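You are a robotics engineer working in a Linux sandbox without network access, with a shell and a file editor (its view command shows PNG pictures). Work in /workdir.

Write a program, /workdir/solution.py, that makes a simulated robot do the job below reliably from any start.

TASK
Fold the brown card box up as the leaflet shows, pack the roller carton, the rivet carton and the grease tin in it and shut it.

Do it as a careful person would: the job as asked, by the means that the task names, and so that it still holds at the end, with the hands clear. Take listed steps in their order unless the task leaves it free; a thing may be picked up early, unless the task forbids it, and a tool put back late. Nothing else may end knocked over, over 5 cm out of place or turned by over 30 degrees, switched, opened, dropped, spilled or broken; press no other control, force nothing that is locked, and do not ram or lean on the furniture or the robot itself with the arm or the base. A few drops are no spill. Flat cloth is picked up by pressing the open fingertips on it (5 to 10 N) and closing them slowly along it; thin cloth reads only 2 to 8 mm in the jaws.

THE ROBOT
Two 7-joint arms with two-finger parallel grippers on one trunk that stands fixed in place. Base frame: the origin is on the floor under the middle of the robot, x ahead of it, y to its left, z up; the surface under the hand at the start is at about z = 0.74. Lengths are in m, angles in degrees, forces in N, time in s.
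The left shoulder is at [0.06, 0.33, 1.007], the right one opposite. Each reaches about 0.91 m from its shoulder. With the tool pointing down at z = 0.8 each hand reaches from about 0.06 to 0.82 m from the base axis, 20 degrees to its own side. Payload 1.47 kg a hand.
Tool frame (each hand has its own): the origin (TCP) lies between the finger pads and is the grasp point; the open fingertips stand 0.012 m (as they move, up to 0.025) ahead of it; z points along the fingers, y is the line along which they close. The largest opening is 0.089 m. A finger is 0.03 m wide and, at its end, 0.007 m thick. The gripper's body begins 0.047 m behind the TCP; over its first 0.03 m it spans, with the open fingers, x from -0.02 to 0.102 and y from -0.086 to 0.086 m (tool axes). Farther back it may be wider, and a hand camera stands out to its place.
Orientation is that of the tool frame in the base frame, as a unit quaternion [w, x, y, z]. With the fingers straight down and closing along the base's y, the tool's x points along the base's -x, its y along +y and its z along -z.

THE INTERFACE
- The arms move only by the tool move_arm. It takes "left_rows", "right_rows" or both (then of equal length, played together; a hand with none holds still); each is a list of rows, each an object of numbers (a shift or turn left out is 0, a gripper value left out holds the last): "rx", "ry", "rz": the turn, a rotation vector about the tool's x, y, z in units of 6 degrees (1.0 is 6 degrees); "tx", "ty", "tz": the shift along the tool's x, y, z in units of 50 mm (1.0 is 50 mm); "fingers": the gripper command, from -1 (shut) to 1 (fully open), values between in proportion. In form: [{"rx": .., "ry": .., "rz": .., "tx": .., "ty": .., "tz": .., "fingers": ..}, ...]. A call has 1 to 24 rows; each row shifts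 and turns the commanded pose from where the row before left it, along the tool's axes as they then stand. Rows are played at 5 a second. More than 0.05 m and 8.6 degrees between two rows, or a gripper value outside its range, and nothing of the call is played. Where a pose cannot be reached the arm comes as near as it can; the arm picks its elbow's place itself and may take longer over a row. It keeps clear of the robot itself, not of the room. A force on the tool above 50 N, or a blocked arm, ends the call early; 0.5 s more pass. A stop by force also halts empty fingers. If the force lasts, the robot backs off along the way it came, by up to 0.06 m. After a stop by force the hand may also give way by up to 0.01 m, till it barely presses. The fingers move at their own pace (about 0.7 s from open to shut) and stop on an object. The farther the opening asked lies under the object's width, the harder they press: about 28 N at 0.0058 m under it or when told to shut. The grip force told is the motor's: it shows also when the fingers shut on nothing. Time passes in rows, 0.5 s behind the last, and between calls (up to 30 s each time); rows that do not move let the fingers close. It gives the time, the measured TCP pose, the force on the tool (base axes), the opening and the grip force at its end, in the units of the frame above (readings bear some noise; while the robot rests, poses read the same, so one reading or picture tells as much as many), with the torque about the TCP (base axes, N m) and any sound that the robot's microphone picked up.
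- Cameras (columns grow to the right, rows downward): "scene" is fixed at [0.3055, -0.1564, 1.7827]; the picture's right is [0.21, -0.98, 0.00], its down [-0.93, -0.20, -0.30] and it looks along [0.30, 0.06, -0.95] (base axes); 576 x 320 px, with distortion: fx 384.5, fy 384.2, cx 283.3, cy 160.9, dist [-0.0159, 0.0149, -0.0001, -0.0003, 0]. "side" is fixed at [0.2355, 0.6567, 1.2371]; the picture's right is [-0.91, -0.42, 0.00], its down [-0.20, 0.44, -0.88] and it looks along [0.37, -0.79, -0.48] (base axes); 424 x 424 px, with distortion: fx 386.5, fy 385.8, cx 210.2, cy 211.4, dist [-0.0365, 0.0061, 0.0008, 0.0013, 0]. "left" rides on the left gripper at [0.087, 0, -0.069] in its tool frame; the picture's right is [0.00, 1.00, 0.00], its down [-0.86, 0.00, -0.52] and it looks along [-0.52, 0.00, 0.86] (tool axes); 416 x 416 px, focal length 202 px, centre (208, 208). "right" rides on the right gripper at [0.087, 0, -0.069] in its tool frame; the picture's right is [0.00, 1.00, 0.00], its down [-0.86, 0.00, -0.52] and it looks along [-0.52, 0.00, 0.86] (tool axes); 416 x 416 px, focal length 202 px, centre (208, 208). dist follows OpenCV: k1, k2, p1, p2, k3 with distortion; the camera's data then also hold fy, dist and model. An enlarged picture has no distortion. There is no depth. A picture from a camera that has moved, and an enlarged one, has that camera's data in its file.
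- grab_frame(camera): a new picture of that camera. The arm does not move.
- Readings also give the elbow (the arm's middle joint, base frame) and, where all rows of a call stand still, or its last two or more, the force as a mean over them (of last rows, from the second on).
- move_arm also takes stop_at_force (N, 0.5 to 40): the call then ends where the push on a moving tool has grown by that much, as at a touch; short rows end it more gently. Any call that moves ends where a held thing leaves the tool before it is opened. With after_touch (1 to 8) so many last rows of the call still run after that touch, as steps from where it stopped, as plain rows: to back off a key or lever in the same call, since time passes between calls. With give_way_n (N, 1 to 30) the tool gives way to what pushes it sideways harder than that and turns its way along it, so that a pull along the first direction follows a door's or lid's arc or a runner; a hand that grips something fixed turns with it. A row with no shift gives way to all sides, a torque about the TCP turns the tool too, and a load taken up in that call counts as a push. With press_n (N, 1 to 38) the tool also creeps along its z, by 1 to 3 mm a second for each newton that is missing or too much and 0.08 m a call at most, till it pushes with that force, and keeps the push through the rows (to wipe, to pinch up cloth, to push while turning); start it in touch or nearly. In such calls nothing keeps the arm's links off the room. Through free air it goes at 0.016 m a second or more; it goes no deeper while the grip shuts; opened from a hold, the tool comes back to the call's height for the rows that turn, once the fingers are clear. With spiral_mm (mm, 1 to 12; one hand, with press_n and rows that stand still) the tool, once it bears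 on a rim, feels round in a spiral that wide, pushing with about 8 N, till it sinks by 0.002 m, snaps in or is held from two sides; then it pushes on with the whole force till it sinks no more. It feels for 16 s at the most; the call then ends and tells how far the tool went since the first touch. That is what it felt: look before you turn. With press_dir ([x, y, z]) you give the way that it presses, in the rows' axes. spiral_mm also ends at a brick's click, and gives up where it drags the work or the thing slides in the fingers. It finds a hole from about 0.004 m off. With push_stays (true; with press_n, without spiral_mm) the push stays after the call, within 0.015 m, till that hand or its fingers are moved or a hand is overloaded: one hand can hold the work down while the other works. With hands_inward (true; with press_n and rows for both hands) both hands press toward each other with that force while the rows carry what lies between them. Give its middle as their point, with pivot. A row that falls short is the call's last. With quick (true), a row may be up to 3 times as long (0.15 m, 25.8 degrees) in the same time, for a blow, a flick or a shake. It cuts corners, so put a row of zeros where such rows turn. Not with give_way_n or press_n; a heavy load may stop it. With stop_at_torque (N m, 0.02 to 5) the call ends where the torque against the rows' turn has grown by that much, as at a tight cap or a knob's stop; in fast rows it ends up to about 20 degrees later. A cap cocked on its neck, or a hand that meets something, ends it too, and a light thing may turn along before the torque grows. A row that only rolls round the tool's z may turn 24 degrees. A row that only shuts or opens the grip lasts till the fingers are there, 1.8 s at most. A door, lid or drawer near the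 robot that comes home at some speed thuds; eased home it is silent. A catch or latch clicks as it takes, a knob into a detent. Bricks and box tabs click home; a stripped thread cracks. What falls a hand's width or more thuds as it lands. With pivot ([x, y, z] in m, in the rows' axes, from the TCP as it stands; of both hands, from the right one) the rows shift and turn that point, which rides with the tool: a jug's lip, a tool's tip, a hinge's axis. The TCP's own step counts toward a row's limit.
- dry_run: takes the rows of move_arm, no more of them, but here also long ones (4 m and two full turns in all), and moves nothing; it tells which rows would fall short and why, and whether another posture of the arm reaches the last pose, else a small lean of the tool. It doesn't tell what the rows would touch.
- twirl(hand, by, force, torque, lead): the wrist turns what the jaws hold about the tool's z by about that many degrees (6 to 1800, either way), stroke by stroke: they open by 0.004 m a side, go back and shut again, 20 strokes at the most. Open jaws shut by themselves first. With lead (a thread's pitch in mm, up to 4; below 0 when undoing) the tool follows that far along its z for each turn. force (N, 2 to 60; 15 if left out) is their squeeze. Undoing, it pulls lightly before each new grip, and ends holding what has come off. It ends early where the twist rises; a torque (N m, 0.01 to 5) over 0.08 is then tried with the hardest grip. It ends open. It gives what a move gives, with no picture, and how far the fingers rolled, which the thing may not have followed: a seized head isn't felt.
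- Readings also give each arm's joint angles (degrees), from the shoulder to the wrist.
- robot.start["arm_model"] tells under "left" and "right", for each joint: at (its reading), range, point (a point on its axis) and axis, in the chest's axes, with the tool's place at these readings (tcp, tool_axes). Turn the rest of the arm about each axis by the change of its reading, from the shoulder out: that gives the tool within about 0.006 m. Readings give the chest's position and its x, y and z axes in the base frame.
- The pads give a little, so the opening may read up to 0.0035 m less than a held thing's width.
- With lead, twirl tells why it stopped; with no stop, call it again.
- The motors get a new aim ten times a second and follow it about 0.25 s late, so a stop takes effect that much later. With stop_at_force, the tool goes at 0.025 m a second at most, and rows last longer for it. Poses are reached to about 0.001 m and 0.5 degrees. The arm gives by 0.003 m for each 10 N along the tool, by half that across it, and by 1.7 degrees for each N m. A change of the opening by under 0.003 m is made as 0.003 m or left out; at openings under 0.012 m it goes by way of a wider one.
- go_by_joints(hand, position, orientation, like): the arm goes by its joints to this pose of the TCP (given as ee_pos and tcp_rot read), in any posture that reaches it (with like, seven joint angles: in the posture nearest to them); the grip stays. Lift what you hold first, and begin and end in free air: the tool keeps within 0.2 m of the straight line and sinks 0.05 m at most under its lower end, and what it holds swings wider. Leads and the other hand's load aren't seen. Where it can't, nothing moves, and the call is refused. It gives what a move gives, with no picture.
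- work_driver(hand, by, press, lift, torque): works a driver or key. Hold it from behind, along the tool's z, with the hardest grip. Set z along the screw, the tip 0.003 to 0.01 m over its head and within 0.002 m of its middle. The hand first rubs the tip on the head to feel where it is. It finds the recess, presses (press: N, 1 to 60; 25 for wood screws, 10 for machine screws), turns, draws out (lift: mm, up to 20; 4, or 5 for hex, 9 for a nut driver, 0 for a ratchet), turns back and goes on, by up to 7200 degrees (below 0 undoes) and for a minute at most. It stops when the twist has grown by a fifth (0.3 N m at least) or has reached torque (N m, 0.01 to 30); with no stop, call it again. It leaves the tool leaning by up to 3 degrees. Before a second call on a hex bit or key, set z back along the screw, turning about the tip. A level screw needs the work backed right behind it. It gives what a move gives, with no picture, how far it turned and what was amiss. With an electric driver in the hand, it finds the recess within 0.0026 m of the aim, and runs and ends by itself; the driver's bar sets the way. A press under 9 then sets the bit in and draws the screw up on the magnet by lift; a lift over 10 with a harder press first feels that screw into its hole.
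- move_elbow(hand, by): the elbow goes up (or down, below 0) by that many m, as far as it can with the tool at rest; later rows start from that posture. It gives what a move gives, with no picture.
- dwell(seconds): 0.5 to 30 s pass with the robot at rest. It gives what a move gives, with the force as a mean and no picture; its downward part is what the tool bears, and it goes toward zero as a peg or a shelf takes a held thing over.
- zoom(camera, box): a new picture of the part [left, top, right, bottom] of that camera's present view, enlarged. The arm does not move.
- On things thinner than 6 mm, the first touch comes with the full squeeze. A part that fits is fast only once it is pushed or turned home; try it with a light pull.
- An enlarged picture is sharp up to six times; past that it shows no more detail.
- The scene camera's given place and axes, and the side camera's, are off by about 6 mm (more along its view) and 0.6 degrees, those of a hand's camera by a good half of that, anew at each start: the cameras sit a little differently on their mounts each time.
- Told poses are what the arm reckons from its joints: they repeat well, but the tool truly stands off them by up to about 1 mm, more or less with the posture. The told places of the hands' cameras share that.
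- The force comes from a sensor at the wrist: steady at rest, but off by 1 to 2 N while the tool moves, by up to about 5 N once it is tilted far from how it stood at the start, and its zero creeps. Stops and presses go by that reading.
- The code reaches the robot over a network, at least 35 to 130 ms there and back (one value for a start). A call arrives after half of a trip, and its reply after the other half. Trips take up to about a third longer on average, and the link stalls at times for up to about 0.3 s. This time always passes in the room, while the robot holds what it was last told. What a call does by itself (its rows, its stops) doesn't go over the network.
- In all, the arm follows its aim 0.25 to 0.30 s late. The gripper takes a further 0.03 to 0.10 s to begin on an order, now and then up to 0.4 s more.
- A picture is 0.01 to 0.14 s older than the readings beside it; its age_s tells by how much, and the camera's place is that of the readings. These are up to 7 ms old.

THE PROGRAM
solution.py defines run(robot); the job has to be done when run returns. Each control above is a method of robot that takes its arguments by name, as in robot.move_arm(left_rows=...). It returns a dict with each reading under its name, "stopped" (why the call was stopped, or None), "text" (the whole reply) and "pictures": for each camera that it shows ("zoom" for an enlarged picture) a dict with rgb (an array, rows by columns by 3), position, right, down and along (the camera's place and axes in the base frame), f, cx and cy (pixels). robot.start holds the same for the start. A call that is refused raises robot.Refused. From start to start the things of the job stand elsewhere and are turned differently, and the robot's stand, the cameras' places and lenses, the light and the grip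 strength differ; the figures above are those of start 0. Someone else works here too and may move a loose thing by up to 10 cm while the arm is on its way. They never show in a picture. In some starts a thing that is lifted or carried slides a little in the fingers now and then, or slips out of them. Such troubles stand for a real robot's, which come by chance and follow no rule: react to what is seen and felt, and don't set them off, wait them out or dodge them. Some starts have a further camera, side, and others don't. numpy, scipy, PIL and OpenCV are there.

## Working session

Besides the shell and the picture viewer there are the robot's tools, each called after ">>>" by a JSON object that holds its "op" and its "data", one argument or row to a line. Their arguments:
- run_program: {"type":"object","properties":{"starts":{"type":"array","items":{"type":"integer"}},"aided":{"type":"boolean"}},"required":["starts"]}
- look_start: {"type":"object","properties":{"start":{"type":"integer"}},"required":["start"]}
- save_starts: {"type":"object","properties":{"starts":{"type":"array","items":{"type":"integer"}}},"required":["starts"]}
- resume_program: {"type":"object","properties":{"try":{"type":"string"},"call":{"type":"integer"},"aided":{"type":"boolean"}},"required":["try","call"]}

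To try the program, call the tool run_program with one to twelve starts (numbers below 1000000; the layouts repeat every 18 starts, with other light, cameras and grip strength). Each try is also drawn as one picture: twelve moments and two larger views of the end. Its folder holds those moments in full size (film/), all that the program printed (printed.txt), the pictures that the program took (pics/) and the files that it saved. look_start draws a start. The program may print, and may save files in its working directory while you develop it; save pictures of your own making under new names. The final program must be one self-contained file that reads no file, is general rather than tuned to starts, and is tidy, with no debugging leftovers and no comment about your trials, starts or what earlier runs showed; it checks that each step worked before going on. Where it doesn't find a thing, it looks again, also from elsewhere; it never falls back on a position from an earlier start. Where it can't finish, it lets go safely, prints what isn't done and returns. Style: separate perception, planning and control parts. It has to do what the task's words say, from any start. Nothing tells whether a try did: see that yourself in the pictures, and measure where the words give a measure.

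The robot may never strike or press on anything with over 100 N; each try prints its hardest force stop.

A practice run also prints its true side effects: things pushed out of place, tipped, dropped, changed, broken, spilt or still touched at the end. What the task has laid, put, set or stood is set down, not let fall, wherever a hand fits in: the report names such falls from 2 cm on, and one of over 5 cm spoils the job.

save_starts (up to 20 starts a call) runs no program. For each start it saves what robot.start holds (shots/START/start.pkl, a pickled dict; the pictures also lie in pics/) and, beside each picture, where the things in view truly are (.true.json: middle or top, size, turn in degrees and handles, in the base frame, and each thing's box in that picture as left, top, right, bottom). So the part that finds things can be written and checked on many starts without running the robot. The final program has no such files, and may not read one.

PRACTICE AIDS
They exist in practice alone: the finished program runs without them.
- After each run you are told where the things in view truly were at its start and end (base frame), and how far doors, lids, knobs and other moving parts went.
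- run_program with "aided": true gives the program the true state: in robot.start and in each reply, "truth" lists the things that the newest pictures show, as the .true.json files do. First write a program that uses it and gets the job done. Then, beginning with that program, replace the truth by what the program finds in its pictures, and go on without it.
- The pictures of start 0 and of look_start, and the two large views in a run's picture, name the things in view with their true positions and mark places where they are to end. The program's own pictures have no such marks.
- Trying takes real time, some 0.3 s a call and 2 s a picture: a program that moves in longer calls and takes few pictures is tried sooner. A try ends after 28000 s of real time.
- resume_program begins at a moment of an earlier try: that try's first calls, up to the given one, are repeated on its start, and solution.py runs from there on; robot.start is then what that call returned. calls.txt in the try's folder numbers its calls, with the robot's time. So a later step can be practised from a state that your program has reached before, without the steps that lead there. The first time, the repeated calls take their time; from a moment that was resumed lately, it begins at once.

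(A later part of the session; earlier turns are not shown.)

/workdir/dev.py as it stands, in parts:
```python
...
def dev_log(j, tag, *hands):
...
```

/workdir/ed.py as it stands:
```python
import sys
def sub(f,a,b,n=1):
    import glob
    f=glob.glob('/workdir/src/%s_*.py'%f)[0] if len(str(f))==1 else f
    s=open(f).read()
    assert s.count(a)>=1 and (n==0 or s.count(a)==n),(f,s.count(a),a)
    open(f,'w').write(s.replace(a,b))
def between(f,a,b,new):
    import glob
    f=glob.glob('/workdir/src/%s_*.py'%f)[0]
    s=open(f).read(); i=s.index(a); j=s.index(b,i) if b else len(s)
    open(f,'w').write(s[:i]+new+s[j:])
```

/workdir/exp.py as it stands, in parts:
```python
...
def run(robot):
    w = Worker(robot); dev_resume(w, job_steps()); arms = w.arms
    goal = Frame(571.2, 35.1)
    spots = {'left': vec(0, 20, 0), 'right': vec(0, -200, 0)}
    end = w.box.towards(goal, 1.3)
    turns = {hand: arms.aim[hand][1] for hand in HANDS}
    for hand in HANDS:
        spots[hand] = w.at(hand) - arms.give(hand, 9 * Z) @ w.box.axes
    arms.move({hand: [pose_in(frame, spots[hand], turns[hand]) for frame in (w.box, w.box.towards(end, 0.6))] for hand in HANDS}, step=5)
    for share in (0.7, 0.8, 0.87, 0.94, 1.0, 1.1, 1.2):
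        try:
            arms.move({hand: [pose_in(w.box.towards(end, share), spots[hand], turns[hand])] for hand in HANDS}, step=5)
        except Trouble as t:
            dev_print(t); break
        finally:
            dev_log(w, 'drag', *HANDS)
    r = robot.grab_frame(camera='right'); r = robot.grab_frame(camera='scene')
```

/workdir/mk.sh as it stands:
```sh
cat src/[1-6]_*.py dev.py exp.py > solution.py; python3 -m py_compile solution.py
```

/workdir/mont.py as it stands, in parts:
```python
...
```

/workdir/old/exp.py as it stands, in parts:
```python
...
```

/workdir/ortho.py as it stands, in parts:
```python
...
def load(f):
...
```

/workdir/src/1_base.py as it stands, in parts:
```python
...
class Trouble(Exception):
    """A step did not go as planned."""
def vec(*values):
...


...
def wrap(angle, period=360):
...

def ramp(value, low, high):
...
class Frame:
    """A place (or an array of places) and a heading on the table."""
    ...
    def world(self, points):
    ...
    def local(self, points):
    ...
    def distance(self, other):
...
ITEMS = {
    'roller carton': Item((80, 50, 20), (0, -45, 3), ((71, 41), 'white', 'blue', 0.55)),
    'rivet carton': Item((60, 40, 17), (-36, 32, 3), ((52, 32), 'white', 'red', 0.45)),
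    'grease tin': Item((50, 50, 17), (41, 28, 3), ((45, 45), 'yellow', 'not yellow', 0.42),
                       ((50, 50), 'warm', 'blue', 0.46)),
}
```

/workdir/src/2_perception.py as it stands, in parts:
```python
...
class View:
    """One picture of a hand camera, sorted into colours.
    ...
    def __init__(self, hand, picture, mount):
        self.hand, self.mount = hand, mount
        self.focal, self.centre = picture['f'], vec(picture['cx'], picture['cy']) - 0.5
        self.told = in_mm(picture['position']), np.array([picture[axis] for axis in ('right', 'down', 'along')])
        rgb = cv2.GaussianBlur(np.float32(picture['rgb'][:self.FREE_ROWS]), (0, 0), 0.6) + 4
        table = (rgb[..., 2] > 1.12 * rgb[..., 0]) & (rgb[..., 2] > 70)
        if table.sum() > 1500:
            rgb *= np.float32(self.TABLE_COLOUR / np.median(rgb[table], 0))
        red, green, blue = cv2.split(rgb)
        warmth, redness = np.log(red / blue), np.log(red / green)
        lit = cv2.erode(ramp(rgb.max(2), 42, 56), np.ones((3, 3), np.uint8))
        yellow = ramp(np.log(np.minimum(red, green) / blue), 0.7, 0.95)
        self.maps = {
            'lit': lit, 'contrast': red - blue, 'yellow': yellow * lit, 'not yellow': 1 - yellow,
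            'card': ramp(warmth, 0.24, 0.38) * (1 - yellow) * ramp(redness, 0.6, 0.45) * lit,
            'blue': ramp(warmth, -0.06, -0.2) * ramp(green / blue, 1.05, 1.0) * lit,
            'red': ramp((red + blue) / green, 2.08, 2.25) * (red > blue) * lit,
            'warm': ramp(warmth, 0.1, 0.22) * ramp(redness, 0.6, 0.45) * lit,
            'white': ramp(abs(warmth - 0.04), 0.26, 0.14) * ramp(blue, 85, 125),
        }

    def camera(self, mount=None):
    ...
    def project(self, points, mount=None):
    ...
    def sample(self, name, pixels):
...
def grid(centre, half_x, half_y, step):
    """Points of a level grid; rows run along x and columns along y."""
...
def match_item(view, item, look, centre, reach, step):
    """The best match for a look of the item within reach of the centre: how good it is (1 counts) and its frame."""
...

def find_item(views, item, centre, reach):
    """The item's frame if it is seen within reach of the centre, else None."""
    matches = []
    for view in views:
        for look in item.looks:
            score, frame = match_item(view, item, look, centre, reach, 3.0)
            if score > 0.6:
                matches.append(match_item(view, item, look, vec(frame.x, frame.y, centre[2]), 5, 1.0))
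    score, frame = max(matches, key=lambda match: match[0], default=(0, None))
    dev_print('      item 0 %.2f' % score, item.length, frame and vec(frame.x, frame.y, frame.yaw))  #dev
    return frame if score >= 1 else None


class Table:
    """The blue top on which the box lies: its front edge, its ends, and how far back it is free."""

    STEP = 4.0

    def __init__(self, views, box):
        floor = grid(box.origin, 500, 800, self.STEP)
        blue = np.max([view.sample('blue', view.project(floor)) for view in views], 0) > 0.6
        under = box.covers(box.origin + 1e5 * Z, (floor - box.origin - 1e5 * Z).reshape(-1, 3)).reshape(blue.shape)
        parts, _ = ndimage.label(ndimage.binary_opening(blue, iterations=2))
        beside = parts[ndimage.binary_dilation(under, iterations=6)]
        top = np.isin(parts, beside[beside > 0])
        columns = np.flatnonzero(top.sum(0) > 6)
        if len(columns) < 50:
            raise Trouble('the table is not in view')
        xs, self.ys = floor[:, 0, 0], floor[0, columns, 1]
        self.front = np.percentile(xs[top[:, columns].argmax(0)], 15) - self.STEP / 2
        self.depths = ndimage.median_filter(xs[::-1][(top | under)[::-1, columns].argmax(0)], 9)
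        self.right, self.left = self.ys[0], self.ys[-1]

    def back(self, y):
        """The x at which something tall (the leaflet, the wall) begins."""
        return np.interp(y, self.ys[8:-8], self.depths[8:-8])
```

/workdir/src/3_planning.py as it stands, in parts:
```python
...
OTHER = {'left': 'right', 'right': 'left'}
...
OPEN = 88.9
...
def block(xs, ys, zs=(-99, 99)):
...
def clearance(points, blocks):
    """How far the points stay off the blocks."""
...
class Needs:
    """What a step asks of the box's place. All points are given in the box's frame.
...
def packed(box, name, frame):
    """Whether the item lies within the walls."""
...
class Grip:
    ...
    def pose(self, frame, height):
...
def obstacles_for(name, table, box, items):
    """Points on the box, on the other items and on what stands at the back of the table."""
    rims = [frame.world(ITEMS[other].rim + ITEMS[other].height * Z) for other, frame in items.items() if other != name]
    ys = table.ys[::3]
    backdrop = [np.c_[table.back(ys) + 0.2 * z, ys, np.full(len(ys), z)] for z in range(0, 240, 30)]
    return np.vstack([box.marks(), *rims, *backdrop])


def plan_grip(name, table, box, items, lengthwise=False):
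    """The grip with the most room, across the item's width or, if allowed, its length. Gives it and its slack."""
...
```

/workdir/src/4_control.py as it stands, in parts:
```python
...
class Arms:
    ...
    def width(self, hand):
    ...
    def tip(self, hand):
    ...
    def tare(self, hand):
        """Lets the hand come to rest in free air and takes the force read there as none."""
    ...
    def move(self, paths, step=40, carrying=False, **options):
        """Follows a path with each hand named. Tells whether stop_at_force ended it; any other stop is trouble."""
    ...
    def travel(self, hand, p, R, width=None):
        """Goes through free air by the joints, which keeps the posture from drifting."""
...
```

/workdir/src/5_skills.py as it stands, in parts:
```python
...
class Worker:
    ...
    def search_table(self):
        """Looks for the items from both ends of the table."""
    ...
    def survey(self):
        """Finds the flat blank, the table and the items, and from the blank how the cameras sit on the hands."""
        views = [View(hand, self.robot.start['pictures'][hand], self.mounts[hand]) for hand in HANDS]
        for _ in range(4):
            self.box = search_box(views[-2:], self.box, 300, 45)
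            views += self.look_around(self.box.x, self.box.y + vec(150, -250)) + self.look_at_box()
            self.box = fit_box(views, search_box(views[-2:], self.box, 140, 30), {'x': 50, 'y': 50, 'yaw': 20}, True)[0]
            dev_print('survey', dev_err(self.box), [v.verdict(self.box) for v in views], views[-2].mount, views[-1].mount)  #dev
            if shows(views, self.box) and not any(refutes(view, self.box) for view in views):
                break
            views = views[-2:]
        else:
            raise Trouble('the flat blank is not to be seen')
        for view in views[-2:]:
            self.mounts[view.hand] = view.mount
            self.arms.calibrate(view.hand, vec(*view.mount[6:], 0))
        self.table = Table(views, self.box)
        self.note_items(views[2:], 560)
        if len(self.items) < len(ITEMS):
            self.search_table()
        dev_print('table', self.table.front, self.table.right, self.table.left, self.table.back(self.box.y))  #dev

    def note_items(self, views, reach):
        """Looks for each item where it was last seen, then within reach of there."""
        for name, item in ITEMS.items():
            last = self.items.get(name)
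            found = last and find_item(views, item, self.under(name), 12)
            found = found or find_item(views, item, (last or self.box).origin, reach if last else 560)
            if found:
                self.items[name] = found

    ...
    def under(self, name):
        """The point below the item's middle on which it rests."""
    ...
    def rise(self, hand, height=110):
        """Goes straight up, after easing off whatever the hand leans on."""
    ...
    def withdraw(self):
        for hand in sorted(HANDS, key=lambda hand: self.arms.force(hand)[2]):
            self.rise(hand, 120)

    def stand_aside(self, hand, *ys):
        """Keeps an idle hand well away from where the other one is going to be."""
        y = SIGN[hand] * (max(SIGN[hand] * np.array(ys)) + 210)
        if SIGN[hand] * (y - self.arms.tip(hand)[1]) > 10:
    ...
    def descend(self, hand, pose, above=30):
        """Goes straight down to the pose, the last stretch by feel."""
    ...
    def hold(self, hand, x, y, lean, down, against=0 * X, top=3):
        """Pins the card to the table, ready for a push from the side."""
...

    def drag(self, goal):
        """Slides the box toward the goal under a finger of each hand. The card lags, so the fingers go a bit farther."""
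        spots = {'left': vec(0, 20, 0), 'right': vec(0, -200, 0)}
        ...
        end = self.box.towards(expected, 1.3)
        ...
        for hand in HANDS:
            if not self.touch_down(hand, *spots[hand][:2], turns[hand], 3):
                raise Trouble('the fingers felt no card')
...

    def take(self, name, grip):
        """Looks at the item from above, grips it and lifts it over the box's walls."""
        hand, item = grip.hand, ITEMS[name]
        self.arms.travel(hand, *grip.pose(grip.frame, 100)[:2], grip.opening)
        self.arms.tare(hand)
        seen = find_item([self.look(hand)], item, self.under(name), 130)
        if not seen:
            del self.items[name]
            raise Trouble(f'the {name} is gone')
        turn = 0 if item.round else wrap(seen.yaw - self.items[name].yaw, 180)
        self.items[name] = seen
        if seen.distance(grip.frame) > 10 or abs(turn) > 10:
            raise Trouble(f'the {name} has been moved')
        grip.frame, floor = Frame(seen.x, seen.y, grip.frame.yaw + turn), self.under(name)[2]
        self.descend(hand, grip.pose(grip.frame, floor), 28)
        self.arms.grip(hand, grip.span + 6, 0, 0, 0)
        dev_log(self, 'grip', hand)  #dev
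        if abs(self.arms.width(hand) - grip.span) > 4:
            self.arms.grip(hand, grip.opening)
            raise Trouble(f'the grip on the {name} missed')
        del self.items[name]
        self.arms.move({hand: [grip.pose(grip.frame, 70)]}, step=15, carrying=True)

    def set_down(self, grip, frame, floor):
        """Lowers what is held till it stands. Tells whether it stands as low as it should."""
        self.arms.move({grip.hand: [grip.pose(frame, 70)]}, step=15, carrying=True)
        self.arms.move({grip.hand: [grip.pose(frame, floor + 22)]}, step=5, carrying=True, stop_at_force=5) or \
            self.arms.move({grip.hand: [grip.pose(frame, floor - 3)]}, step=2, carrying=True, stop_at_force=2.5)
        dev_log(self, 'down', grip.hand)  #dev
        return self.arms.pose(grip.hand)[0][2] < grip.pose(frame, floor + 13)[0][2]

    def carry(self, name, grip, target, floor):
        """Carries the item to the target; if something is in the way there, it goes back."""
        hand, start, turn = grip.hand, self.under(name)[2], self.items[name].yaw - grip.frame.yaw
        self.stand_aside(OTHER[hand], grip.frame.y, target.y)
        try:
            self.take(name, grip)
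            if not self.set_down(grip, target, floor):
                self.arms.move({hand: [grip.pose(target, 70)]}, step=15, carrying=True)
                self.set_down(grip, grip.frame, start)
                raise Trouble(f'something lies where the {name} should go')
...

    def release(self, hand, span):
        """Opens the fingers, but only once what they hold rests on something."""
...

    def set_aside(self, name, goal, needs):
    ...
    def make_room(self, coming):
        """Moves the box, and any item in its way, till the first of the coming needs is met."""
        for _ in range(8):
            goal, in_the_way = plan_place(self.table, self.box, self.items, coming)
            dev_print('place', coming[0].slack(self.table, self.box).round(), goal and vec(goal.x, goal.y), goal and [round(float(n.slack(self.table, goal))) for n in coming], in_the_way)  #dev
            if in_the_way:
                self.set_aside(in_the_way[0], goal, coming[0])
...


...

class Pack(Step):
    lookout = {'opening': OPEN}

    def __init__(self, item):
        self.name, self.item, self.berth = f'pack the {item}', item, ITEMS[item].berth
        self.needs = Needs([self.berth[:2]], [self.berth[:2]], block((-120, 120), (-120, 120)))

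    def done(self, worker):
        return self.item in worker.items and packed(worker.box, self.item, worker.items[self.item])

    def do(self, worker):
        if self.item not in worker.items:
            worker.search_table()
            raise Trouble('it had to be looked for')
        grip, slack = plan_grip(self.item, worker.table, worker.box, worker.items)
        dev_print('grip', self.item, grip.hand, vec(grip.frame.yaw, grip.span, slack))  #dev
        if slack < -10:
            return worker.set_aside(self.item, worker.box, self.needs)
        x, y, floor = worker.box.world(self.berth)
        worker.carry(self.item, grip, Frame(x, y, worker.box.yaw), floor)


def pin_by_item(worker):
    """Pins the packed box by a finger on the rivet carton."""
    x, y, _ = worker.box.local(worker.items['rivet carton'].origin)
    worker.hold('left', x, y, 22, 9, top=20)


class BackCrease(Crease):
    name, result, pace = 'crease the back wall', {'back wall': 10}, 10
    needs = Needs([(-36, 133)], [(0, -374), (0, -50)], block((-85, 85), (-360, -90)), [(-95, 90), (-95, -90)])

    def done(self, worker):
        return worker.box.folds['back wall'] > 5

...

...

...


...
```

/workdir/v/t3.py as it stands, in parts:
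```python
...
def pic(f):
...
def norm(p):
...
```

View /workdir/shots/15/pics/000_scene.png

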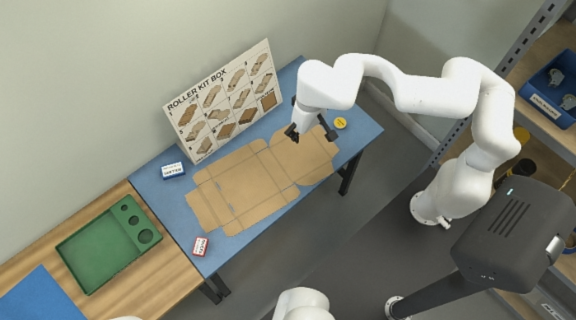

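```bash
cd /workdir; grep -n -B3 -A8 "aside rivet" runs/047_start11/log.txt | head -40 | cut -c1-150; ls runs/047_start11/pics | head -30 | tr '\n' ' '; cat v/t3.py | head -20
```

```text
5-table 469.23996036919004 -594.94747092332 249.05252907668006 823.23996036919
6- 30.0 ==== fold the far side
7-place -50.0 [535.2  -6.9] [16, 16, 16, 16, 16, 16, 16, 16, 8, 16, 16, 16, 16, -29, -29] ['rivet carton']
8:aside rivet carton left [54.  40.  25.8]
9-      item 0 0.95 60 [563.2 148.1  54. ]
10-TROUBLE the rivet carton is gone
11- 51.7 WATCH 1 639.4 -126.9 y2.8  [416.   0.] E 0.4 1.1 y-0.2 
12-      item 0 0.00 80 None
13-      item 0 0.84 80 [846.2  20.1   0. ]
14-      item 0 0.97 60 [563.4 146.1  52. ]
15-      item 0 0.00 50 None
16-      item 0 0.73 50 [ 608.2 -470.9    0. ]
--
25-      item 0 0.00 50 None
26-      item 0 0.73 50 [ 555.2 -412.9    0. ]
27-place -16.0 [535.2  -6.9] [16, 16, 16, 16, 16, 16, 16, 16, 8, 16, 16, 16, 16, -29, -29] ['rivet carton']
28:aside rivet carton left [40. 40.  1.]
29-      item 0 1.17 60 [560.7 169.5  40. ]
30- 96.2 grip l [-26.2 239.3   4.1] F[-0.1  0.   0.2] w40.0 T 593.0 -70.0 y1.0 
31-106.1 down l [ 73.6 282.2   4.1] F[-0.2 -0.4  0.4] w40.0 T 593.0 -70.0 y1.0 
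32-114.6 WATCH 3 593.9 -69.4 y1.6  [413.   2.] E 0.9 0.6 y0.6 
33-      item 0 1.64 80 [747.2 168.1  42. ]
34-      item 0 0.96 60 [659.2 214.1   0. ]
35-      item 0 0.96 60 [659.2 214.1   0. ]
36-      item 0 0.00 50 None
000_left.json 000_left.png 000_right.json 000_right.png 000_scene.json 000_scene.png 000_side.json 000_side.png 005_left.json 005_left.png 006_right.json 006_right.png 012_left.json 012_left.png 013_right.json 013_right.png 020_left.json 020_left.png 021_right.json 021_right.png 026_left.json 026_left.png 033_left.json 033_left.png 034_right.json 034_right.png 040_left.json 040_left.png 057_left.json 057_left.png import sys,glob,json,pickle; sys.path.insert(0,'.')
exec(open('solution.py').read())
from PIL import Image
def pic(f):
    d=json.load(open(f[:-4]+'.json')); d['rgb']=np.array(Image.open(f).convert('RGB')); return d
def norm(p):
    rgb=cv2.GaussianBlur(np.float32(p['rgb'][:340]),(0,0),.6)+4
    t=(rgb[...,2]>1.12*rgb[...,0])&(rgb[...,2]>70)
    return rgb*np.float32(View.TABLE_COLOUR/np.median(rgb[t],0))
if __name__=='__main__':
  tiles=[]
  sets=[]
  for f in sorted(glob.glob('runs/043*/d001_cal.pkl')):
    D=pickle.load(open(f,'rb')); c=np.array(D['truth']['grease tin']['centre'])*1000
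    sets+=[(p,c) for h,p in D['pics'] if h=='right'][1:3]
  sets+=[(pic('runs/044_start0/pics/%s_right.png'%k),vec(692,-465,0)) for k in (523,537,542)]
  for p,c in sets:
    v=View('right',p,np.zeros(8)); g=grid(vec(c[0],c[1],17),45,45,1.); px=np.float32(v.project(g)); n=norm(p)
    im=cv2.remap(n,px[...,0],px[...,1],cv2.INTER_LINEAR); tiles.append(np.uint8(np.clip(im,0,255))[...,::-1])
    inn=np.hypot(*(g-g[45,45])[...,:2].T)<18; q=im[inn]+1
```

```bash
cd /workdir; : > exp.py; sh mk.sh; ls shots | tr '\n' ' '; cat v/t4.py | head -30; python3 - <<'E'
import json
d=json.load(open('shots/11/pics/000_left.true.json')); print(type(d)); 
t=d if isinstance(d,list) else d['things']
for x in t[:4]: print(x)
E
```

```text
0 1 10 11 12 13 14 15 16 17 2 3 4 5 6 7 8 9 from t3 import *
dev_print=lambda *a:0
for f in sorted(glob.glob('runs/043*/d001_cal.pkl')):
    D=pickle.load(open(f,'rb')); c=np.array(D['truth']['grease tin']['centre'])*1000; it=ITEMS['grease tin']
    for look in it.looks:
        s=''
        for h,p in D['pics']:
            v=View(h,p,np.zeros(8)); sc,g=match_item(v,it,look,vec(600,0,0),560,3.)
            if sc>.3:
                sc,g=match_item(v,it,look,g.origin,5,1.); s+=' %.2f%s'%(sc,'' if np.hypot(g.x-c[0],g.y-c[1])<15 else 'X')
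        print(f[9:16],look[1],s)
for k in ('523_right','537_right','517_right','529_left','502_left','497_left'):
    v=View('r',pic('runs/044_start0/pics/%s.png'%k),np.zeros(8))
    for look in it.looks: sc,g=match_item(v,it,look,vec(600,0,0),560,1.5); print(k,look[1],round(sc,2),g and g.origin)
<class 'dict'>
{'name': 'brown card box', 'centre': [0.639, -0.128, 0.741], 'size': [0.173, 0.183, 0.003], 'yaw': -177.0, 'tilt': 0, 'foot_top_z': [0.74, 0.743], 'box': [60, 189, 162, 256]}
{'name': 'roller carton', 'centre': [0.747, 0.167, 0.75], 'size': [0.08, 0.05, 0.02], 'yaw': -139.0, 'tilt': 0, 'foot_top_z': [0.74, 0.76], 'box': [225, 247, 260, 279]}
{'name': 'brown card box inside', 'top': [0.639, -0.129, 0.743], 'size': [0.146, 0.146], 'yaw': -177.0}
{'name': 'rivet carton', 'centre': [0.563, 0.147, 0.748], 'size': [0.06, 0.04, 0.017], 'yaw': -126.0, 'tilt': 0, 'foot_top_z': [0.74, 0.757], 'box': [223, 181, 259, 214]}
```

>>> {"op": "save_starts", "data": {
  "starts": [100,101,102,103,104,105,106,107,108,109,110,111,112,113,114,115,116,117,118,119]
}}

```text
shots/100: start.pkl, pics/000_scene.true.json, pics/000_right.true.json, pics/000_left.true.json, pics/000_side.true.json
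shots/101: start.pkl, pics/000_scene.true.json, pics/000_right.true.json, pics/000_left.true.json, pics/000_side.true.json
shots/102: start.pkl, pics/000_scene.true.json, pics/000_right.true.json, pics/000_left.true.json, pics/000_side.true.json
shots/103: start.pkl, pics/000_scene.true.json, pics/000_right.true.json, pics/000_left.true.json, pics/000_side.true.json
shots/104: start.pkl, pics/000_scene.true.json, pics/000_right.true.json, pics/000_left.true.json, pics/000_side.true.json
shots/105: start.pkl, pics/000_scene.true.json, pics/000_right.true.json, pics/000_left.true.json, pics/000_side.true.json
shots/106: start.pkl, pics/000_scene.true.json, pics/000_right.true.json, pics/000_left.true.json, pics/000_side.true.json
shots/107: start.pkl, pics/000_scene.true.json, pics/000_right.true.json, pics/000_left.true.json, pics/000_side.true.json
shots/108: start.pkl, pics/000_scene.true.json, pics/000_right.true.json, pics/000_left.true.json, pics/000_side.true.json
shots/109: start.pkl, pics/000_scene.true.json, pics/000_right.true.json, pics/000_left.true.json, pics/000_side.true.json
shots/110: start.pkl, pics/000_scene.true.json, pics/000_right.true.json, pics/000_left.true.json, pics/000_side.true.json
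shots/111: start.pkl, pics/000_scene.true.json, pics/000_right.true.json, pics/000_left.true.json, pics/000_side.true.json
shots/112: start.pkl, pics/000_scene.true.json, pics/000_right.true.json, pics/000_left.true.json, pics/000_side.true.json
shots/113: start.pkl, pics/000_scene.true.json, pics/000_right.true.json, pics/000_left.true.json, pics/000_side.true.json
shots/114: start.pkl, pics/000_scene.true.json, pics/000_right.true.json, pics/000_left.true.json, pics/000_side.true.json
shots/115: start.pkl, pics/000_scene.true.json, pics/000_right.true.json, pics/000_left.true.json, pics/000_side.true.json
shots/116: start.pkl, pics/000_scene.true.json, pics/000_right.true.json, pics/000_left.true.json, pics/000_side.true.json
shots/117: start.pkl, pics/000_scene.true.json, pics/000_right.true.json, pics/000_left.true.json, pics/000_side.true.json
shots/118: start.pkl, pics/000_scene.true.json, pics/000_right.true.json, pics/000_left.true.json, pics/000_side.true.json
shots/119: start.pkl, pics/000_scene.true.json, pics/000_right.true.json, pics/000_left.true.json, pics/000_side.true.json
```

```bash
cd /workdir; cat > v/t5.py <<'E'
import sys; sys.path.insert(0,'v')
from t3 import *
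dev_print=lambda *a:0
def data():
    for d in sorted(glob.glob('shots/*'),key=lambda s:int(s[6:])):
        T={}
        for f in glob.glob(d+'/pics/*.true.json'):
            for x in json.load(open(f))['things']: T[x['name']]=x
        for h in ('left','right'): yield d[6:]+h[0],pic(d+'/pics/000_%s.png'%h),T
    for f in sorted(glob.glob('runs/043*/d001_cal.pkl')):
        D=pickle.load(open(f,'rb'))
        for i,(h,p) in enumerate(D['pics']): yield 'c'+f[14:16].strip('/')+h[0]+str(i),p,D['truth']
    for f in sorted(glob.glob('runs/04[47]*/d0[01][159]_watch.pkl')):
        D=pickle.load(open(f,'rb'))
        for h,p in D['pics'].items(): yield 'w'+f[14:16].strip('/')+h[0]+f[-12:-10],p,D['truth']
if __name__=='__main__':
    rows=[]
    for tag,p,T in data():
        v=View('l',p,np.zeros(8)); n=norm(p)
        for name,it in ITEMS.items():
            if name not in T: continue
            c=np.array(T[name]['centre'])*1000; c[2]=0
            px=v.project(c+it.height*Z); vis=(px>15).all() and px[0]<400 and px[1]<325
            res=[match_item(v,it,l,vec(600,-50,0),520,3.) for l in it.looks]
            res=[match_item(v,it,l,g.origin,5,1.) for l,(s,g) in zip(it.looks,res) if g and s>.3]
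            false=max([s for s,g in res if g and np.hypot(g.x-c[0],g.y-c[1])>20],default=0)
            true=max(match_item(v,it,l,c,9,1.5)[0] for l in it.looks) if vis else -1
            g=Frame(c[0],c[1],T[name]['yaw']).world(grid(vec(0,0,it.height),48,33,1.)); q=np.float32(v.project(g))
            rows.append((name,tag,true,false,np.linalg.norm(v.camera()[0]-c),np.uint8(np.clip(cv2.remap(n,q[...,0],q[...,1],cv2.INTER_LINEAR),0,255))))
    pickle.dump(rows,open('v/items.pkl','wb'))
    for name in ITEMS:
        r=[x for x in rows if x[0]==name]; t=np.array([x[2] for x in r if x[2]>=0 and x[4]<480]); f=np.array([x[3] for x in r])
        print(name,len(t),'true pct',np.percentile(t,[5,10,25,50,75]).round(2).tolist(),'false',np.sort(f)[::-1][:8].round(2).tolist())
E
time python3 v/t5.py
```

```text
roller carton 79 true pct [0.1, 0.9, 1.33, 1.53, 1.58] false [0.94, 0.88, 0.87, 0.87, 0.85, 0.85, 0.85, 0.85]
rivet carton 67 true pct [1.32, 1.51, 1.67, 1.81, 1.88] false [0.62, 0.5, 0.29, 0.0, 0.0, 0.0, 0.0, 0.0]
grease tin 38 true pct [1.1, 1.17, 1.35, 1.43, 1.51] false [0.78, 0.78, 0.78, 0.78, 0.77, 0.77, 0.77, 0.77]
real	5m20.994s
user	5m9.716s
sys	0m4.752s
```

```bash
cd /workdir; cat > v/t6.py <<'E'
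import pickle,cv2,numpy as np
rows=pickle.load(open('v/items.pkl','rb')); out=[]
for name in ('roller carton','rivet carton','grease tin'):
    r=sorted([x for x in rows if x[0]==name and x[2]>=0 and x[4]<480],key=lambda x:x[2])[:12]
    print(name,[(x[1],round(float(x[2]),2)) for x in r])
    out.append(np.hstack([x[5][...,::-1] for x in r]))
cv2.imwrite('v/o.png',np.vstack(out))
E
python3 v/t6.py; python3 mont.py v/o2.png 2 1 runs/047_start11/pics/026_left.png runs/047_start11/pics/033_left.png
```

```text
roller carton [('w13l19', 0.0), ('w0r15', 0.0), ('w0r19', 0.0), ('117l', 0.03), ('w0l19', 0.1), ('w0l15', 0.11), ('w13r15', 0.62), ('c10l6', 0.87), ('w15l11', 0.9), ('w15l05', 0.97), ('w15l09', 1.02), ('w11r19', 1.04)]
rivet carton [('w13l19', 0.0), ('117l', 0.39), ('w11l01', 0.96), ('c15l6', 1.31), ('w15l15', 1.36), ('c15l2', 1.48), ('c6l4', 1.51), ('w15r19', 1.51), ('c3l4', 1.53), ('w11r19', 1.55), ('9l', 1.56), ('c3l6', 1.57)]
grease tin [('w13l19', 0.42), ('w15r19', 1.0), ('c10r7', 1.12), ('w11r19', 1.14), ('103r', 1.18), ('13r', 1.28), ('c13r1', 1.28), ('c3r5', 1.32), ('c0r3', 1.35), ('c15r5', 1.35), ('c13r5', 1.36), ('102r', 1.37)]
```

View /workdir/v/o.png

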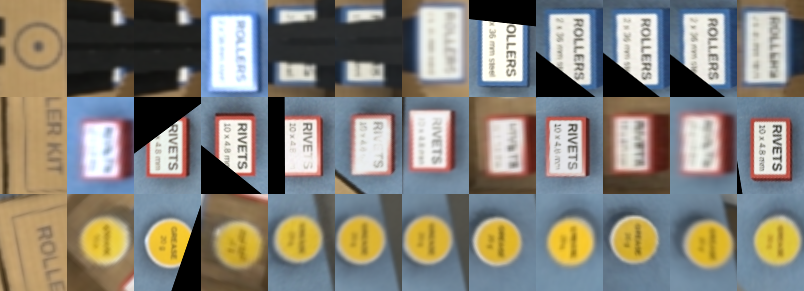

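View /workdir/v/o2.png

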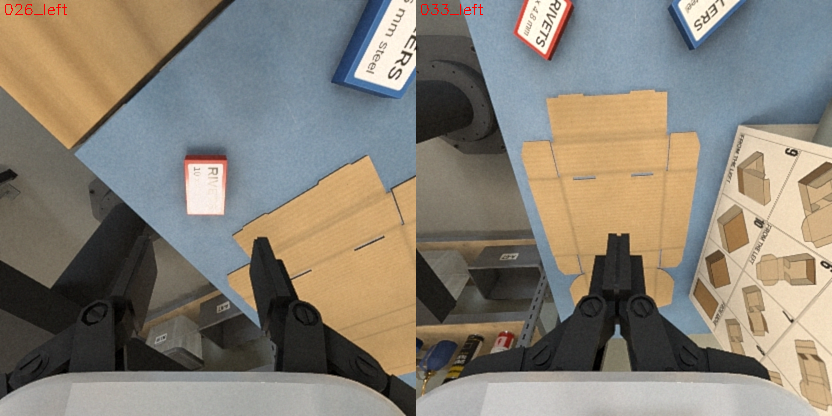

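```bash
cd /workdir; cat > v/e1.py <<'E'
import sys; sys.path.insert(0,'.')
from ed import *
# glare
sub(2,"""        table = (rgb[..., 2] > 1.12""","""        glare = ramp(rgb.min(2), 215, 240)
        table = (rgb[..., 2] > 1.12""")
sub(2,"""            'blue': ramp(warmth, -0.06, -0.2) * ramp(green / blue, 1.05, 1.0) * lit,""",
"""            'blue': ramp(warmth, -0.06, -0.2) * ramp(green / blue, 1.05, 1.0) * lit * (1 - glare),""")
sub(2,"""            'white': ramp(abs(warmth - 0.04), 0.26, 0.14) * ramp(blue, 85, 125),""",
"""            'white': np.maximum(ramp(abs(warmth - 0.04), 0.26, 0.14) * ramp(blue, 85, 125), glare),""")
between(2,"def find_item(","class Table:",'''def find_item(views, item, centre, reach, known=False):
    """The item's frame if it is seen within reach of the centre, else None.

    If that is where it was known to lie, a fainter match counts there.
    """
    def merit(match):
        score, frame = match
        return score * (1.5 if known and frame and np.hypot(frame.x - centre[0], frame.y - centre[1]) < 6 else 1)

    matches = [(0, None)]
    for view in views:
        for look in item.looks:
            score, frame = match_item(view, item, look, centre, reach, 3.0)
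            if score > 0.5:
                matches.append(match_item(view, item, look, vec(frame.x, frame.y, centre[2]), 5, 1.0))
    best = max(matches, key=merit)
    dev_print('      item 0 %.2f' % best[0], item.length, best[1] and vec(best[1].x, best[1].y, best[1].yaw))  #dev
    return best[1] if merit(best) >= 1 else None


def fills_place(view, item, frame):
    """Whether the place of the item's top shows something that is neither table nor card, as it does under glare."""
    pixels = view.project(frame.world(0.6 * item.rim + item.height * Z))
    return np.mean(view.sample('lit', pixels) - view.sample('blue', pixels) - view.sample('card', pixels)) > 0.7


''')
sub(2,"""        self.right, self.left = self.ys[0], self.ys[-1]
""","""        self.right, self.left = self.ys[0], self.ys[-1]
        self.open_to = np.percentile(self.depths, 25) - 85
""")
sub(2,"""        return np.interp(y, self.ys[8:-8], self.depths[8:-8])
""",'''        return np.interp(y, self.ys[8:-8], self.depths[8:-8])

    def gate(self, frame):
        """The frame, drawn toward the robot till a hand can turn and cross the table there."""
        return Frame(min(frame.x, self.open_to), frame.y, frame.yaw)
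''')
# planning
sub(3,"""    backdrop = [np.c_[table.back(ys) + 0.2 * z, ys, np.full(len(ys), z)] for z in range(0, 240, 30)]
""","""    backdrop = [np.c_[table.back(ys) + 0.25 * z + deeper, ys, np.full(len(ys), z)]
                for z in range(0, 240, 30) for deeper in range(0, 150, 30)]
""")
open('src/3_planning.py','a').write('''

def plan_berth(name, grip, table, box, items):
    """The item's berth in the box or, if something lies there, the nearest free place. Gives the grip's frame there."""
    item, obstacles = ITEMS[name], obstacles_for(name, table, box, items)
    others = np.vstack([(0, 0, 999)] + [frame.world(ITEMS[other].rim * share) for other, frame in items.items()
                                        if other != name for share in (0.5, 1)])
    room = [block((-item.length / 2, item.length / 2), (-item.width / 2, item.width / 2)),
            block((-16, 16), (-item.width / 2 - 13, item.width / 2 + 13))]
    for shift in sorted(grid(0 * X, 100, 100, 5).reshape(-1, 3), key=np.linalg.norm):
        frame = Frame(*box.world(item.berth + shift)[:2], box.yaw)
        if (np.all(abs(item.berth + shift + item.rim) < 76) and clearance(frame.local(others), room) > 2
                and (not shift.any() or grip.slack(table, frame, obstacles) > -5)):
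            return frame
    raise Trouble(f'there is no room in the box for the {name}')
''')
# skills
sub(5,"""        self.note_items(views[2:], 560)
        if len(self.items) < len(ITEMS):
            self.search_table()
""","""        self.note_items(views[2:], 560)
""")
sub(5,"""            found = last and find_item(views, item, self.under(name), 12)
""","""            found = last and find_item(views, item, self.under(name), 12, known=True)
""")
sub(5,"""            self.rise(hand, 120)
""","""            self.rise(hand, 120)
            beyond = self.arms.tip(hand)[0] - self.table.open_to if self.table else 0
            if beyond > 10:
                self.arms.shift(hand, -beyond * X)
""")
sub(5,"""    def drag(self, goal):""",'''    def floor_spot(self):
        """Where a finger can press on the box's floor: on that itself or, once it is filled, on the item nearest."""
        tops = [self.box.local(frame.origin) + (3 + ITEMS[name].height) * Z
                for name, frame in self.items.items() if packed(self.box, name, frame)]
        spot = vec(0, 20, 3)
        nearest = min(tops, key=lambda top: np.linalg.norm(top - spot), default=spot)
        return nearest if np.linalg.norm((nearest - spot)[:2]) < 60 else spot

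    def drag(self, goal):''')
sub(5,"spots = {'left': vec(0, 20, 0), 'right': vec(0, -200, 0)}","spots = {'left': self.floor_spot(), 'right': vec(0, -200, 3)}")
sub(5,"turns[hand], 3):","turns[hand], spots[hand][2]):")
between(5,"    def take(self, name, grip):","    def release(self",'''    def take(self, name, grip):
        """Looks at the item from above, grips it and lifts it over the box's walls."""
        hand, item, last = grip.hand, ITEMS[name], self.items[name]
        self.arms.travel(hand, *grip.pose(self.table.gate(grip.frame), 100)[:2], grip.opening)
        self.arms.move({hand: [grip.pose(grip.frame, 100)]}, step=25)
        self.arms.tare(hand)
        view = self.look(hand)
        seen = find_item([view], item, self.under(name), 130, known=True) or fills_place(view, item, last) and last
        if not seen:
            del self.items[name]
            raise Trouble(f'the {name} is not where it was')
        turn = 0 if item.round else wrap(seen.yaw - last.yaw, 180)
        self.items[name] = seen
        if seen.distance(grip.frame) > 10 or abs(turn) > 10:
            raise Trouble(f'the {name} has been moved')
        grip.frame, floor = Frame(seen.x, seen.y, grip.frame.yaw + turn), self.under(name)[2]
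        self.descend(hand, grip.pose(grip.frame, floor), 28)
        self.arms.grip(hand, grip.span + 6, 0, 0, 0)
        dev_log(self, 'grip', hand)  #dev
        if abs(self.arms.width(hand) - grip.span) > 4:
            self.arms.grip(hand, grip.opening)
            raise Trouble(f'the grip on the {name} missed')
        del self.items[name]

    def bring(self, grip, start, frame, floor):
        """Takes what is held over the box's walls and lowers it till it stands. Tells whether that is on the floor."""
        arms, hand = self.arms, grip.hand
        way = [grip.pose(place, 68) for place in (start, self.table.gate(start), self.table.gate(frame), frame)]
        arms.move({hand: way}, step=15, carrying=True)
        if not arms.move({hand: [grip.pose(frame, floor + 22)]}, step=5, carrying=True, stop_at_force=5):
            arms.move({hand: [grip.pose(frame, floor - 3)]}, step=2, carrying=True, stop_at_force=2.5)
        dev_log(self, 'down', hand)  #dev
        return arms.pose(hand)[0][2] < grip.pose(frame, floor + 13)[0][2]

    def carry(self, name, grip, target, floor):
        """Carries the item to the target; if something is in the way there, it goes back."""
        hand, start, turn = grip.hand, self.under(name)[2], self.items[name].yaw - grip.frame.yaw
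        self.stand_aside(OTHER[hand], grip.frame.y, target.y)
        try:
            self.take(name, grip)
            arrived = self.bring(grip, grip.frame, target, floor)
            if not arrived:
                self.bring(grip, target, grip.frame, start)
            place = target if arrived else grip.frame
            self.items[name] = Frame(place.x, place.y, place.yaw + turn)
            if not arrived:
                raise Trouble(f'something lies where the {name} should go')
        finally:
            self.release(hand, grip.span)

''')
sub(5,'''        """Looks at the item from above, grips it and lifts it over the box's walls."""''','''        """Looks at the item from above and grips it."""''')
sub(5,"""        for _ in range(8):
            goal, in_the_way""","""        for _ in range(8):
            if len(self.items) < len(ITEMS):
                self.search_table()
            goal, in_the_way""")
between(5,"class Pack(Step):","class BackCrease",'''class Pack(Step):
    """The box is first put where it can be shut, so that it need not be moved with the items in it."""

    lookout, laid = {'opening': OPEN}, False
    needs = Needs([(-40, 133), (0, 210), (0, 0)], [(0, -465), (0, 0)], block((-120, 120), (-120, 120)),
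                  [(-100, 90), (-100, -90)])

    def __init__(self, item):
        self.name, self.item = f'pack the {item}', item

    def done(self, worker):
        return self.laid and self.item in worker.items and packed(worker.box, self.item, worker.items[self.item])

    def do(self, worker):
        if self.item not in worker.items:
            raise Trouble('it is not to be seen')
        known = worker.table, worker.box, worker.items
        grip, slack = plan_grip(self.item, *known)
        dev_print('grip', self.item, grip.hand, vec(grip.frame.yaw, grip.span, slack))  #dev
        if packed(worker.box, self.item, worker.items[self.item]) and slack < -4:
            self.laid = True
        elif slack < -10:
            worker.set_aside(self.item, worker.box, self.needs)
        else:
            worker.carry(self.item, grip, plan_berth(self.item, grip, *known), 3)
            self.laid = True


def pin_packed(worker):
    x, y, top = worker.floor_spot()
    worker.hold('left', x, y, 22, 9, top=top)


''')
sub(5,"pin_by_item(worker)","pin_packed(worker)",2)
sub(5,"[(-95, 90), (-95, -90)]","[(-88, 90), (-88, -90)]",2)
E
python3 v/e1.py; sh mk.sh; cat v/plan.py
```

```text
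import sys,time; sys.path.insert(0,'.')
from lay import things,EDGE,RIGHT
exec(open('solution.py').read())
def sim(n,verbose=True,rng=None):
    T=things(n); b=T['brown card box']
    box=Box(b['centre'][0]*1000,b['centre'][1]*1000,wrap(b['yaw']+180))
    items={k:Frame(T[k]['centre'][0]*1000,T[k]['centre'][1]*1000,T[k]['yaw']) for k in ITEMS if k in T}
    t=Table.__new__(Table); t.front=EDGE[n]*1000-3; t.right=RIGHT[n]*1000; t.left=t.right+840; t.ys=np.arange(t.right,t.left,4.)
    t.depths=np.where(abs(t.ys-t.right-430)<235,t.front+348,t.front+480)
    steps=job_steps(); out='%2d f%d box %d %d %d:'%(n,t.front,box.x,box.y,box.yaw)
    for i,s in enumerate(steps):
        coming=[q.needs for q in steps[i:]]
        for _ in range(6):
            goal,way=plan_place(t,box,items,coming)
            if way:
                g,sl=plan_grip(way[0],t,box,items,True); 
                try: f=plan_aside(way[0],g,t,box,items,goal,coming[0])
                except Trouble as e: out+=' !!'+str(e); break
                out+=' [%d aside %s %s sl%d -> %d,%d]'%(i,way[0][:3],g.hand[0],sl,f.x-items[way[0]].x,f.y-items[way[0]].y); items[way[0]]=Frame(f.x,f.y,0)
            elif goal and (goal.distance(box)>4 or abs(box.yaw)>2):
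                W=Worker.__new__(Worker); W.box=box; W.items=items; W.update(box.moved_to(goal)); box=W.box; out+=' [%d drag %d %d sl%d]'%(i,goal.x,goal.y,coming[0].slack(t,goal))
            else:
                if goal: out+=' [%d STUCK %d]'%(i,coming[0].slack(t,box))
                break
        if isinstance(s,Pack):
            g,sl=plan_grip(s.item,t,box,items)
            out+=' (%s %s y%d l%d sl%d)'%(s.item[:3],g.hand[0],g.frame.yaw,np.degrees(np.arccos(-g.R.apply(Z)[2]))+.1,sl)
            x,y,_=box.world(s.berth); items[s.item]=Frame(x,y,box.yaw)
        box=box.having(s.result)
    print(out)
if __name__=='__main__':
  for n in range(18): t0=time.time(); sim(n)
  print(time.time()-t0)
```

```bash
cd /workdir; python3 - <<'E'
s=open('v/plan.py').read()
s=s.replace("x,y,_=box.world(s.berth); items[s.item]=Frame(x,y,box.yaw)","f=plan_berth(s.item,g,t,box,items); items[s.item]=f; out+='' if np.allclose(box.local(f.origin)[:2],ITEMS[s.item].berth[:2]) else ' BERTH%s'%box.local(f.origin)")
s=s.replace("t.front+348,t.front+480)","t.front+348,t.front+480); t.open_to=t.front+263")
open('v/plan.py','w').write(s)
E
python3 v/plan.py
```

```text
 0 f422 box 591 -59 4: [0 aside rol l sl39 -> 2,67] [0 drag 532 -12 sl26] (rol l y0 l0 sl103) (riv l y-9 l24 sl3) (gre r y7 l0 sl38)
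 1 f422 box 563 -26 -10: [1 drag 508 -36 sl36] [10 drag 544 -36 sl22] (rol l y12 l0 sl43) (riv l y-22 l0 sl89) (gre r y4 l8 sl19)
 2 f422 box 586 -12 -18: [0 drag 532 2 sl20] (rol l y86 l0 sl52) (riv l y49 l0 sl29) (gre r y4 l0 sl18)
 3 f472 box 653 30 -16: [0 drag 534 22 sl11] [10 drag 594 28 sl22] (rol l y72 l0 sl87) (riv l y-9 l16 sl15) (gre r y50 l0 sl19)
 4 f472 box 616 7 -13: [0 drag 534 10 sl12] [10 drag 594 40 sl22] (rol l y22 l0 sl33) (riv l y-26 l0 sl57) (gre r y-43 l0 sl19)
 5 f422 box 597 117 6: [0 drag 532 16 sl15] (rol l y-77 l24 sl8) (riv l y-15 l0 sl73) (gre r y-3 l8 sl42)
 6 f372 box 522 143 -20: [0 drag 482 108 sl15] (rol l y69 l0 sl28) (riv l y2 l0 sl113) (gre r y-11 l0 sl18)
 7 f372 box 548 -13 -11: [0 drag 482 -16 sl28] (rol l y78 l0 sl42) (riv l y53 l0 sl27) (gre r y1 l0 sl18)
 8 f322 box 499 29 -16: [0 drag 432 -2 sl28] [8 drag 492 76 sl23] (rol l y41 l0 sl63) (riv l y41 l0 sl49) (gre r y1 l0 sl38)
 9 f372 box 555 -36 7: [0 drag 466 -72 sl44] [10 drag 494 -72 sl22] (rol l y-15 l0 sl73) (riv l y-81 l0 sl27) (gre r y-7 l0 sl17)
10 f322 box 452 -34 -16: [0 aside rol l sl20 -> -2,47] [0 drag 432 -10 sl28] [8 drag 492 -4 sl23] (rol l y0 l0 sl59) (riv l y-74 l0 sl33) (gre r y4 l0 sl19)
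11 f472 box 639 -128 3: [0 aside riv l sl26 -> 109,73] [0 drag 538 -2 sl16] [10 drag 594 -8 sl22] (rol l y41 l16 sl7) (riv l y0 l0 sl63) (gre r y0 l0 sl61)
12 f422 box 614 -85 -1: [0 aside rol l sl15 -> 102,45] [0 drag 532 -8 sl24] (rol l y0 l0 sl20) (riv l y-41 l24 sl11) (gre r y2 l0 sl96)
13 f322 box 482 -109 -5: [0 aside rol l sl14 -> 271,91] [0 drag 432 -14 sl28] [8 drag 492 -14 sl23] (rol l y0 l0 sl11) (riv l y-40 l24 sl4) (gre r y3 l0 sl58)
14 f322 box 466 -20 -1: [0 drag 436 -22 sl24] [4 drag 476 -64 sl104] [10 drag 476 -34 sl21] (rol l y-51 l0 sl42) (riv l y4 l0 sl17) (gre r y5 l0 sl35)
15 f372 box 542 94 -9: [0 aside riv l sl35 -> 65,12] [0 drag 482 94 sl22] (rol l y66 l0 sl-13) (riv l y0 l0 sl102) (gre r y1 l0 sl20)
16 f422 box 544 86 2: [0 drag 504 58 sl21] [10 drag 544 58 sl22] (rol l y78 l0 sl160) (riv l y52 l8 sl9) (gre r y0 l0 sl25)
17 f422 box 564 74 -7: [0 drag 500 64 sl22] [10 drag 544 76 sl22] (rol l y32 l0 sl73) (riv l y-24 l0 sl65) (gre r y-31 l0 sl20)
2.5932395458221436
```

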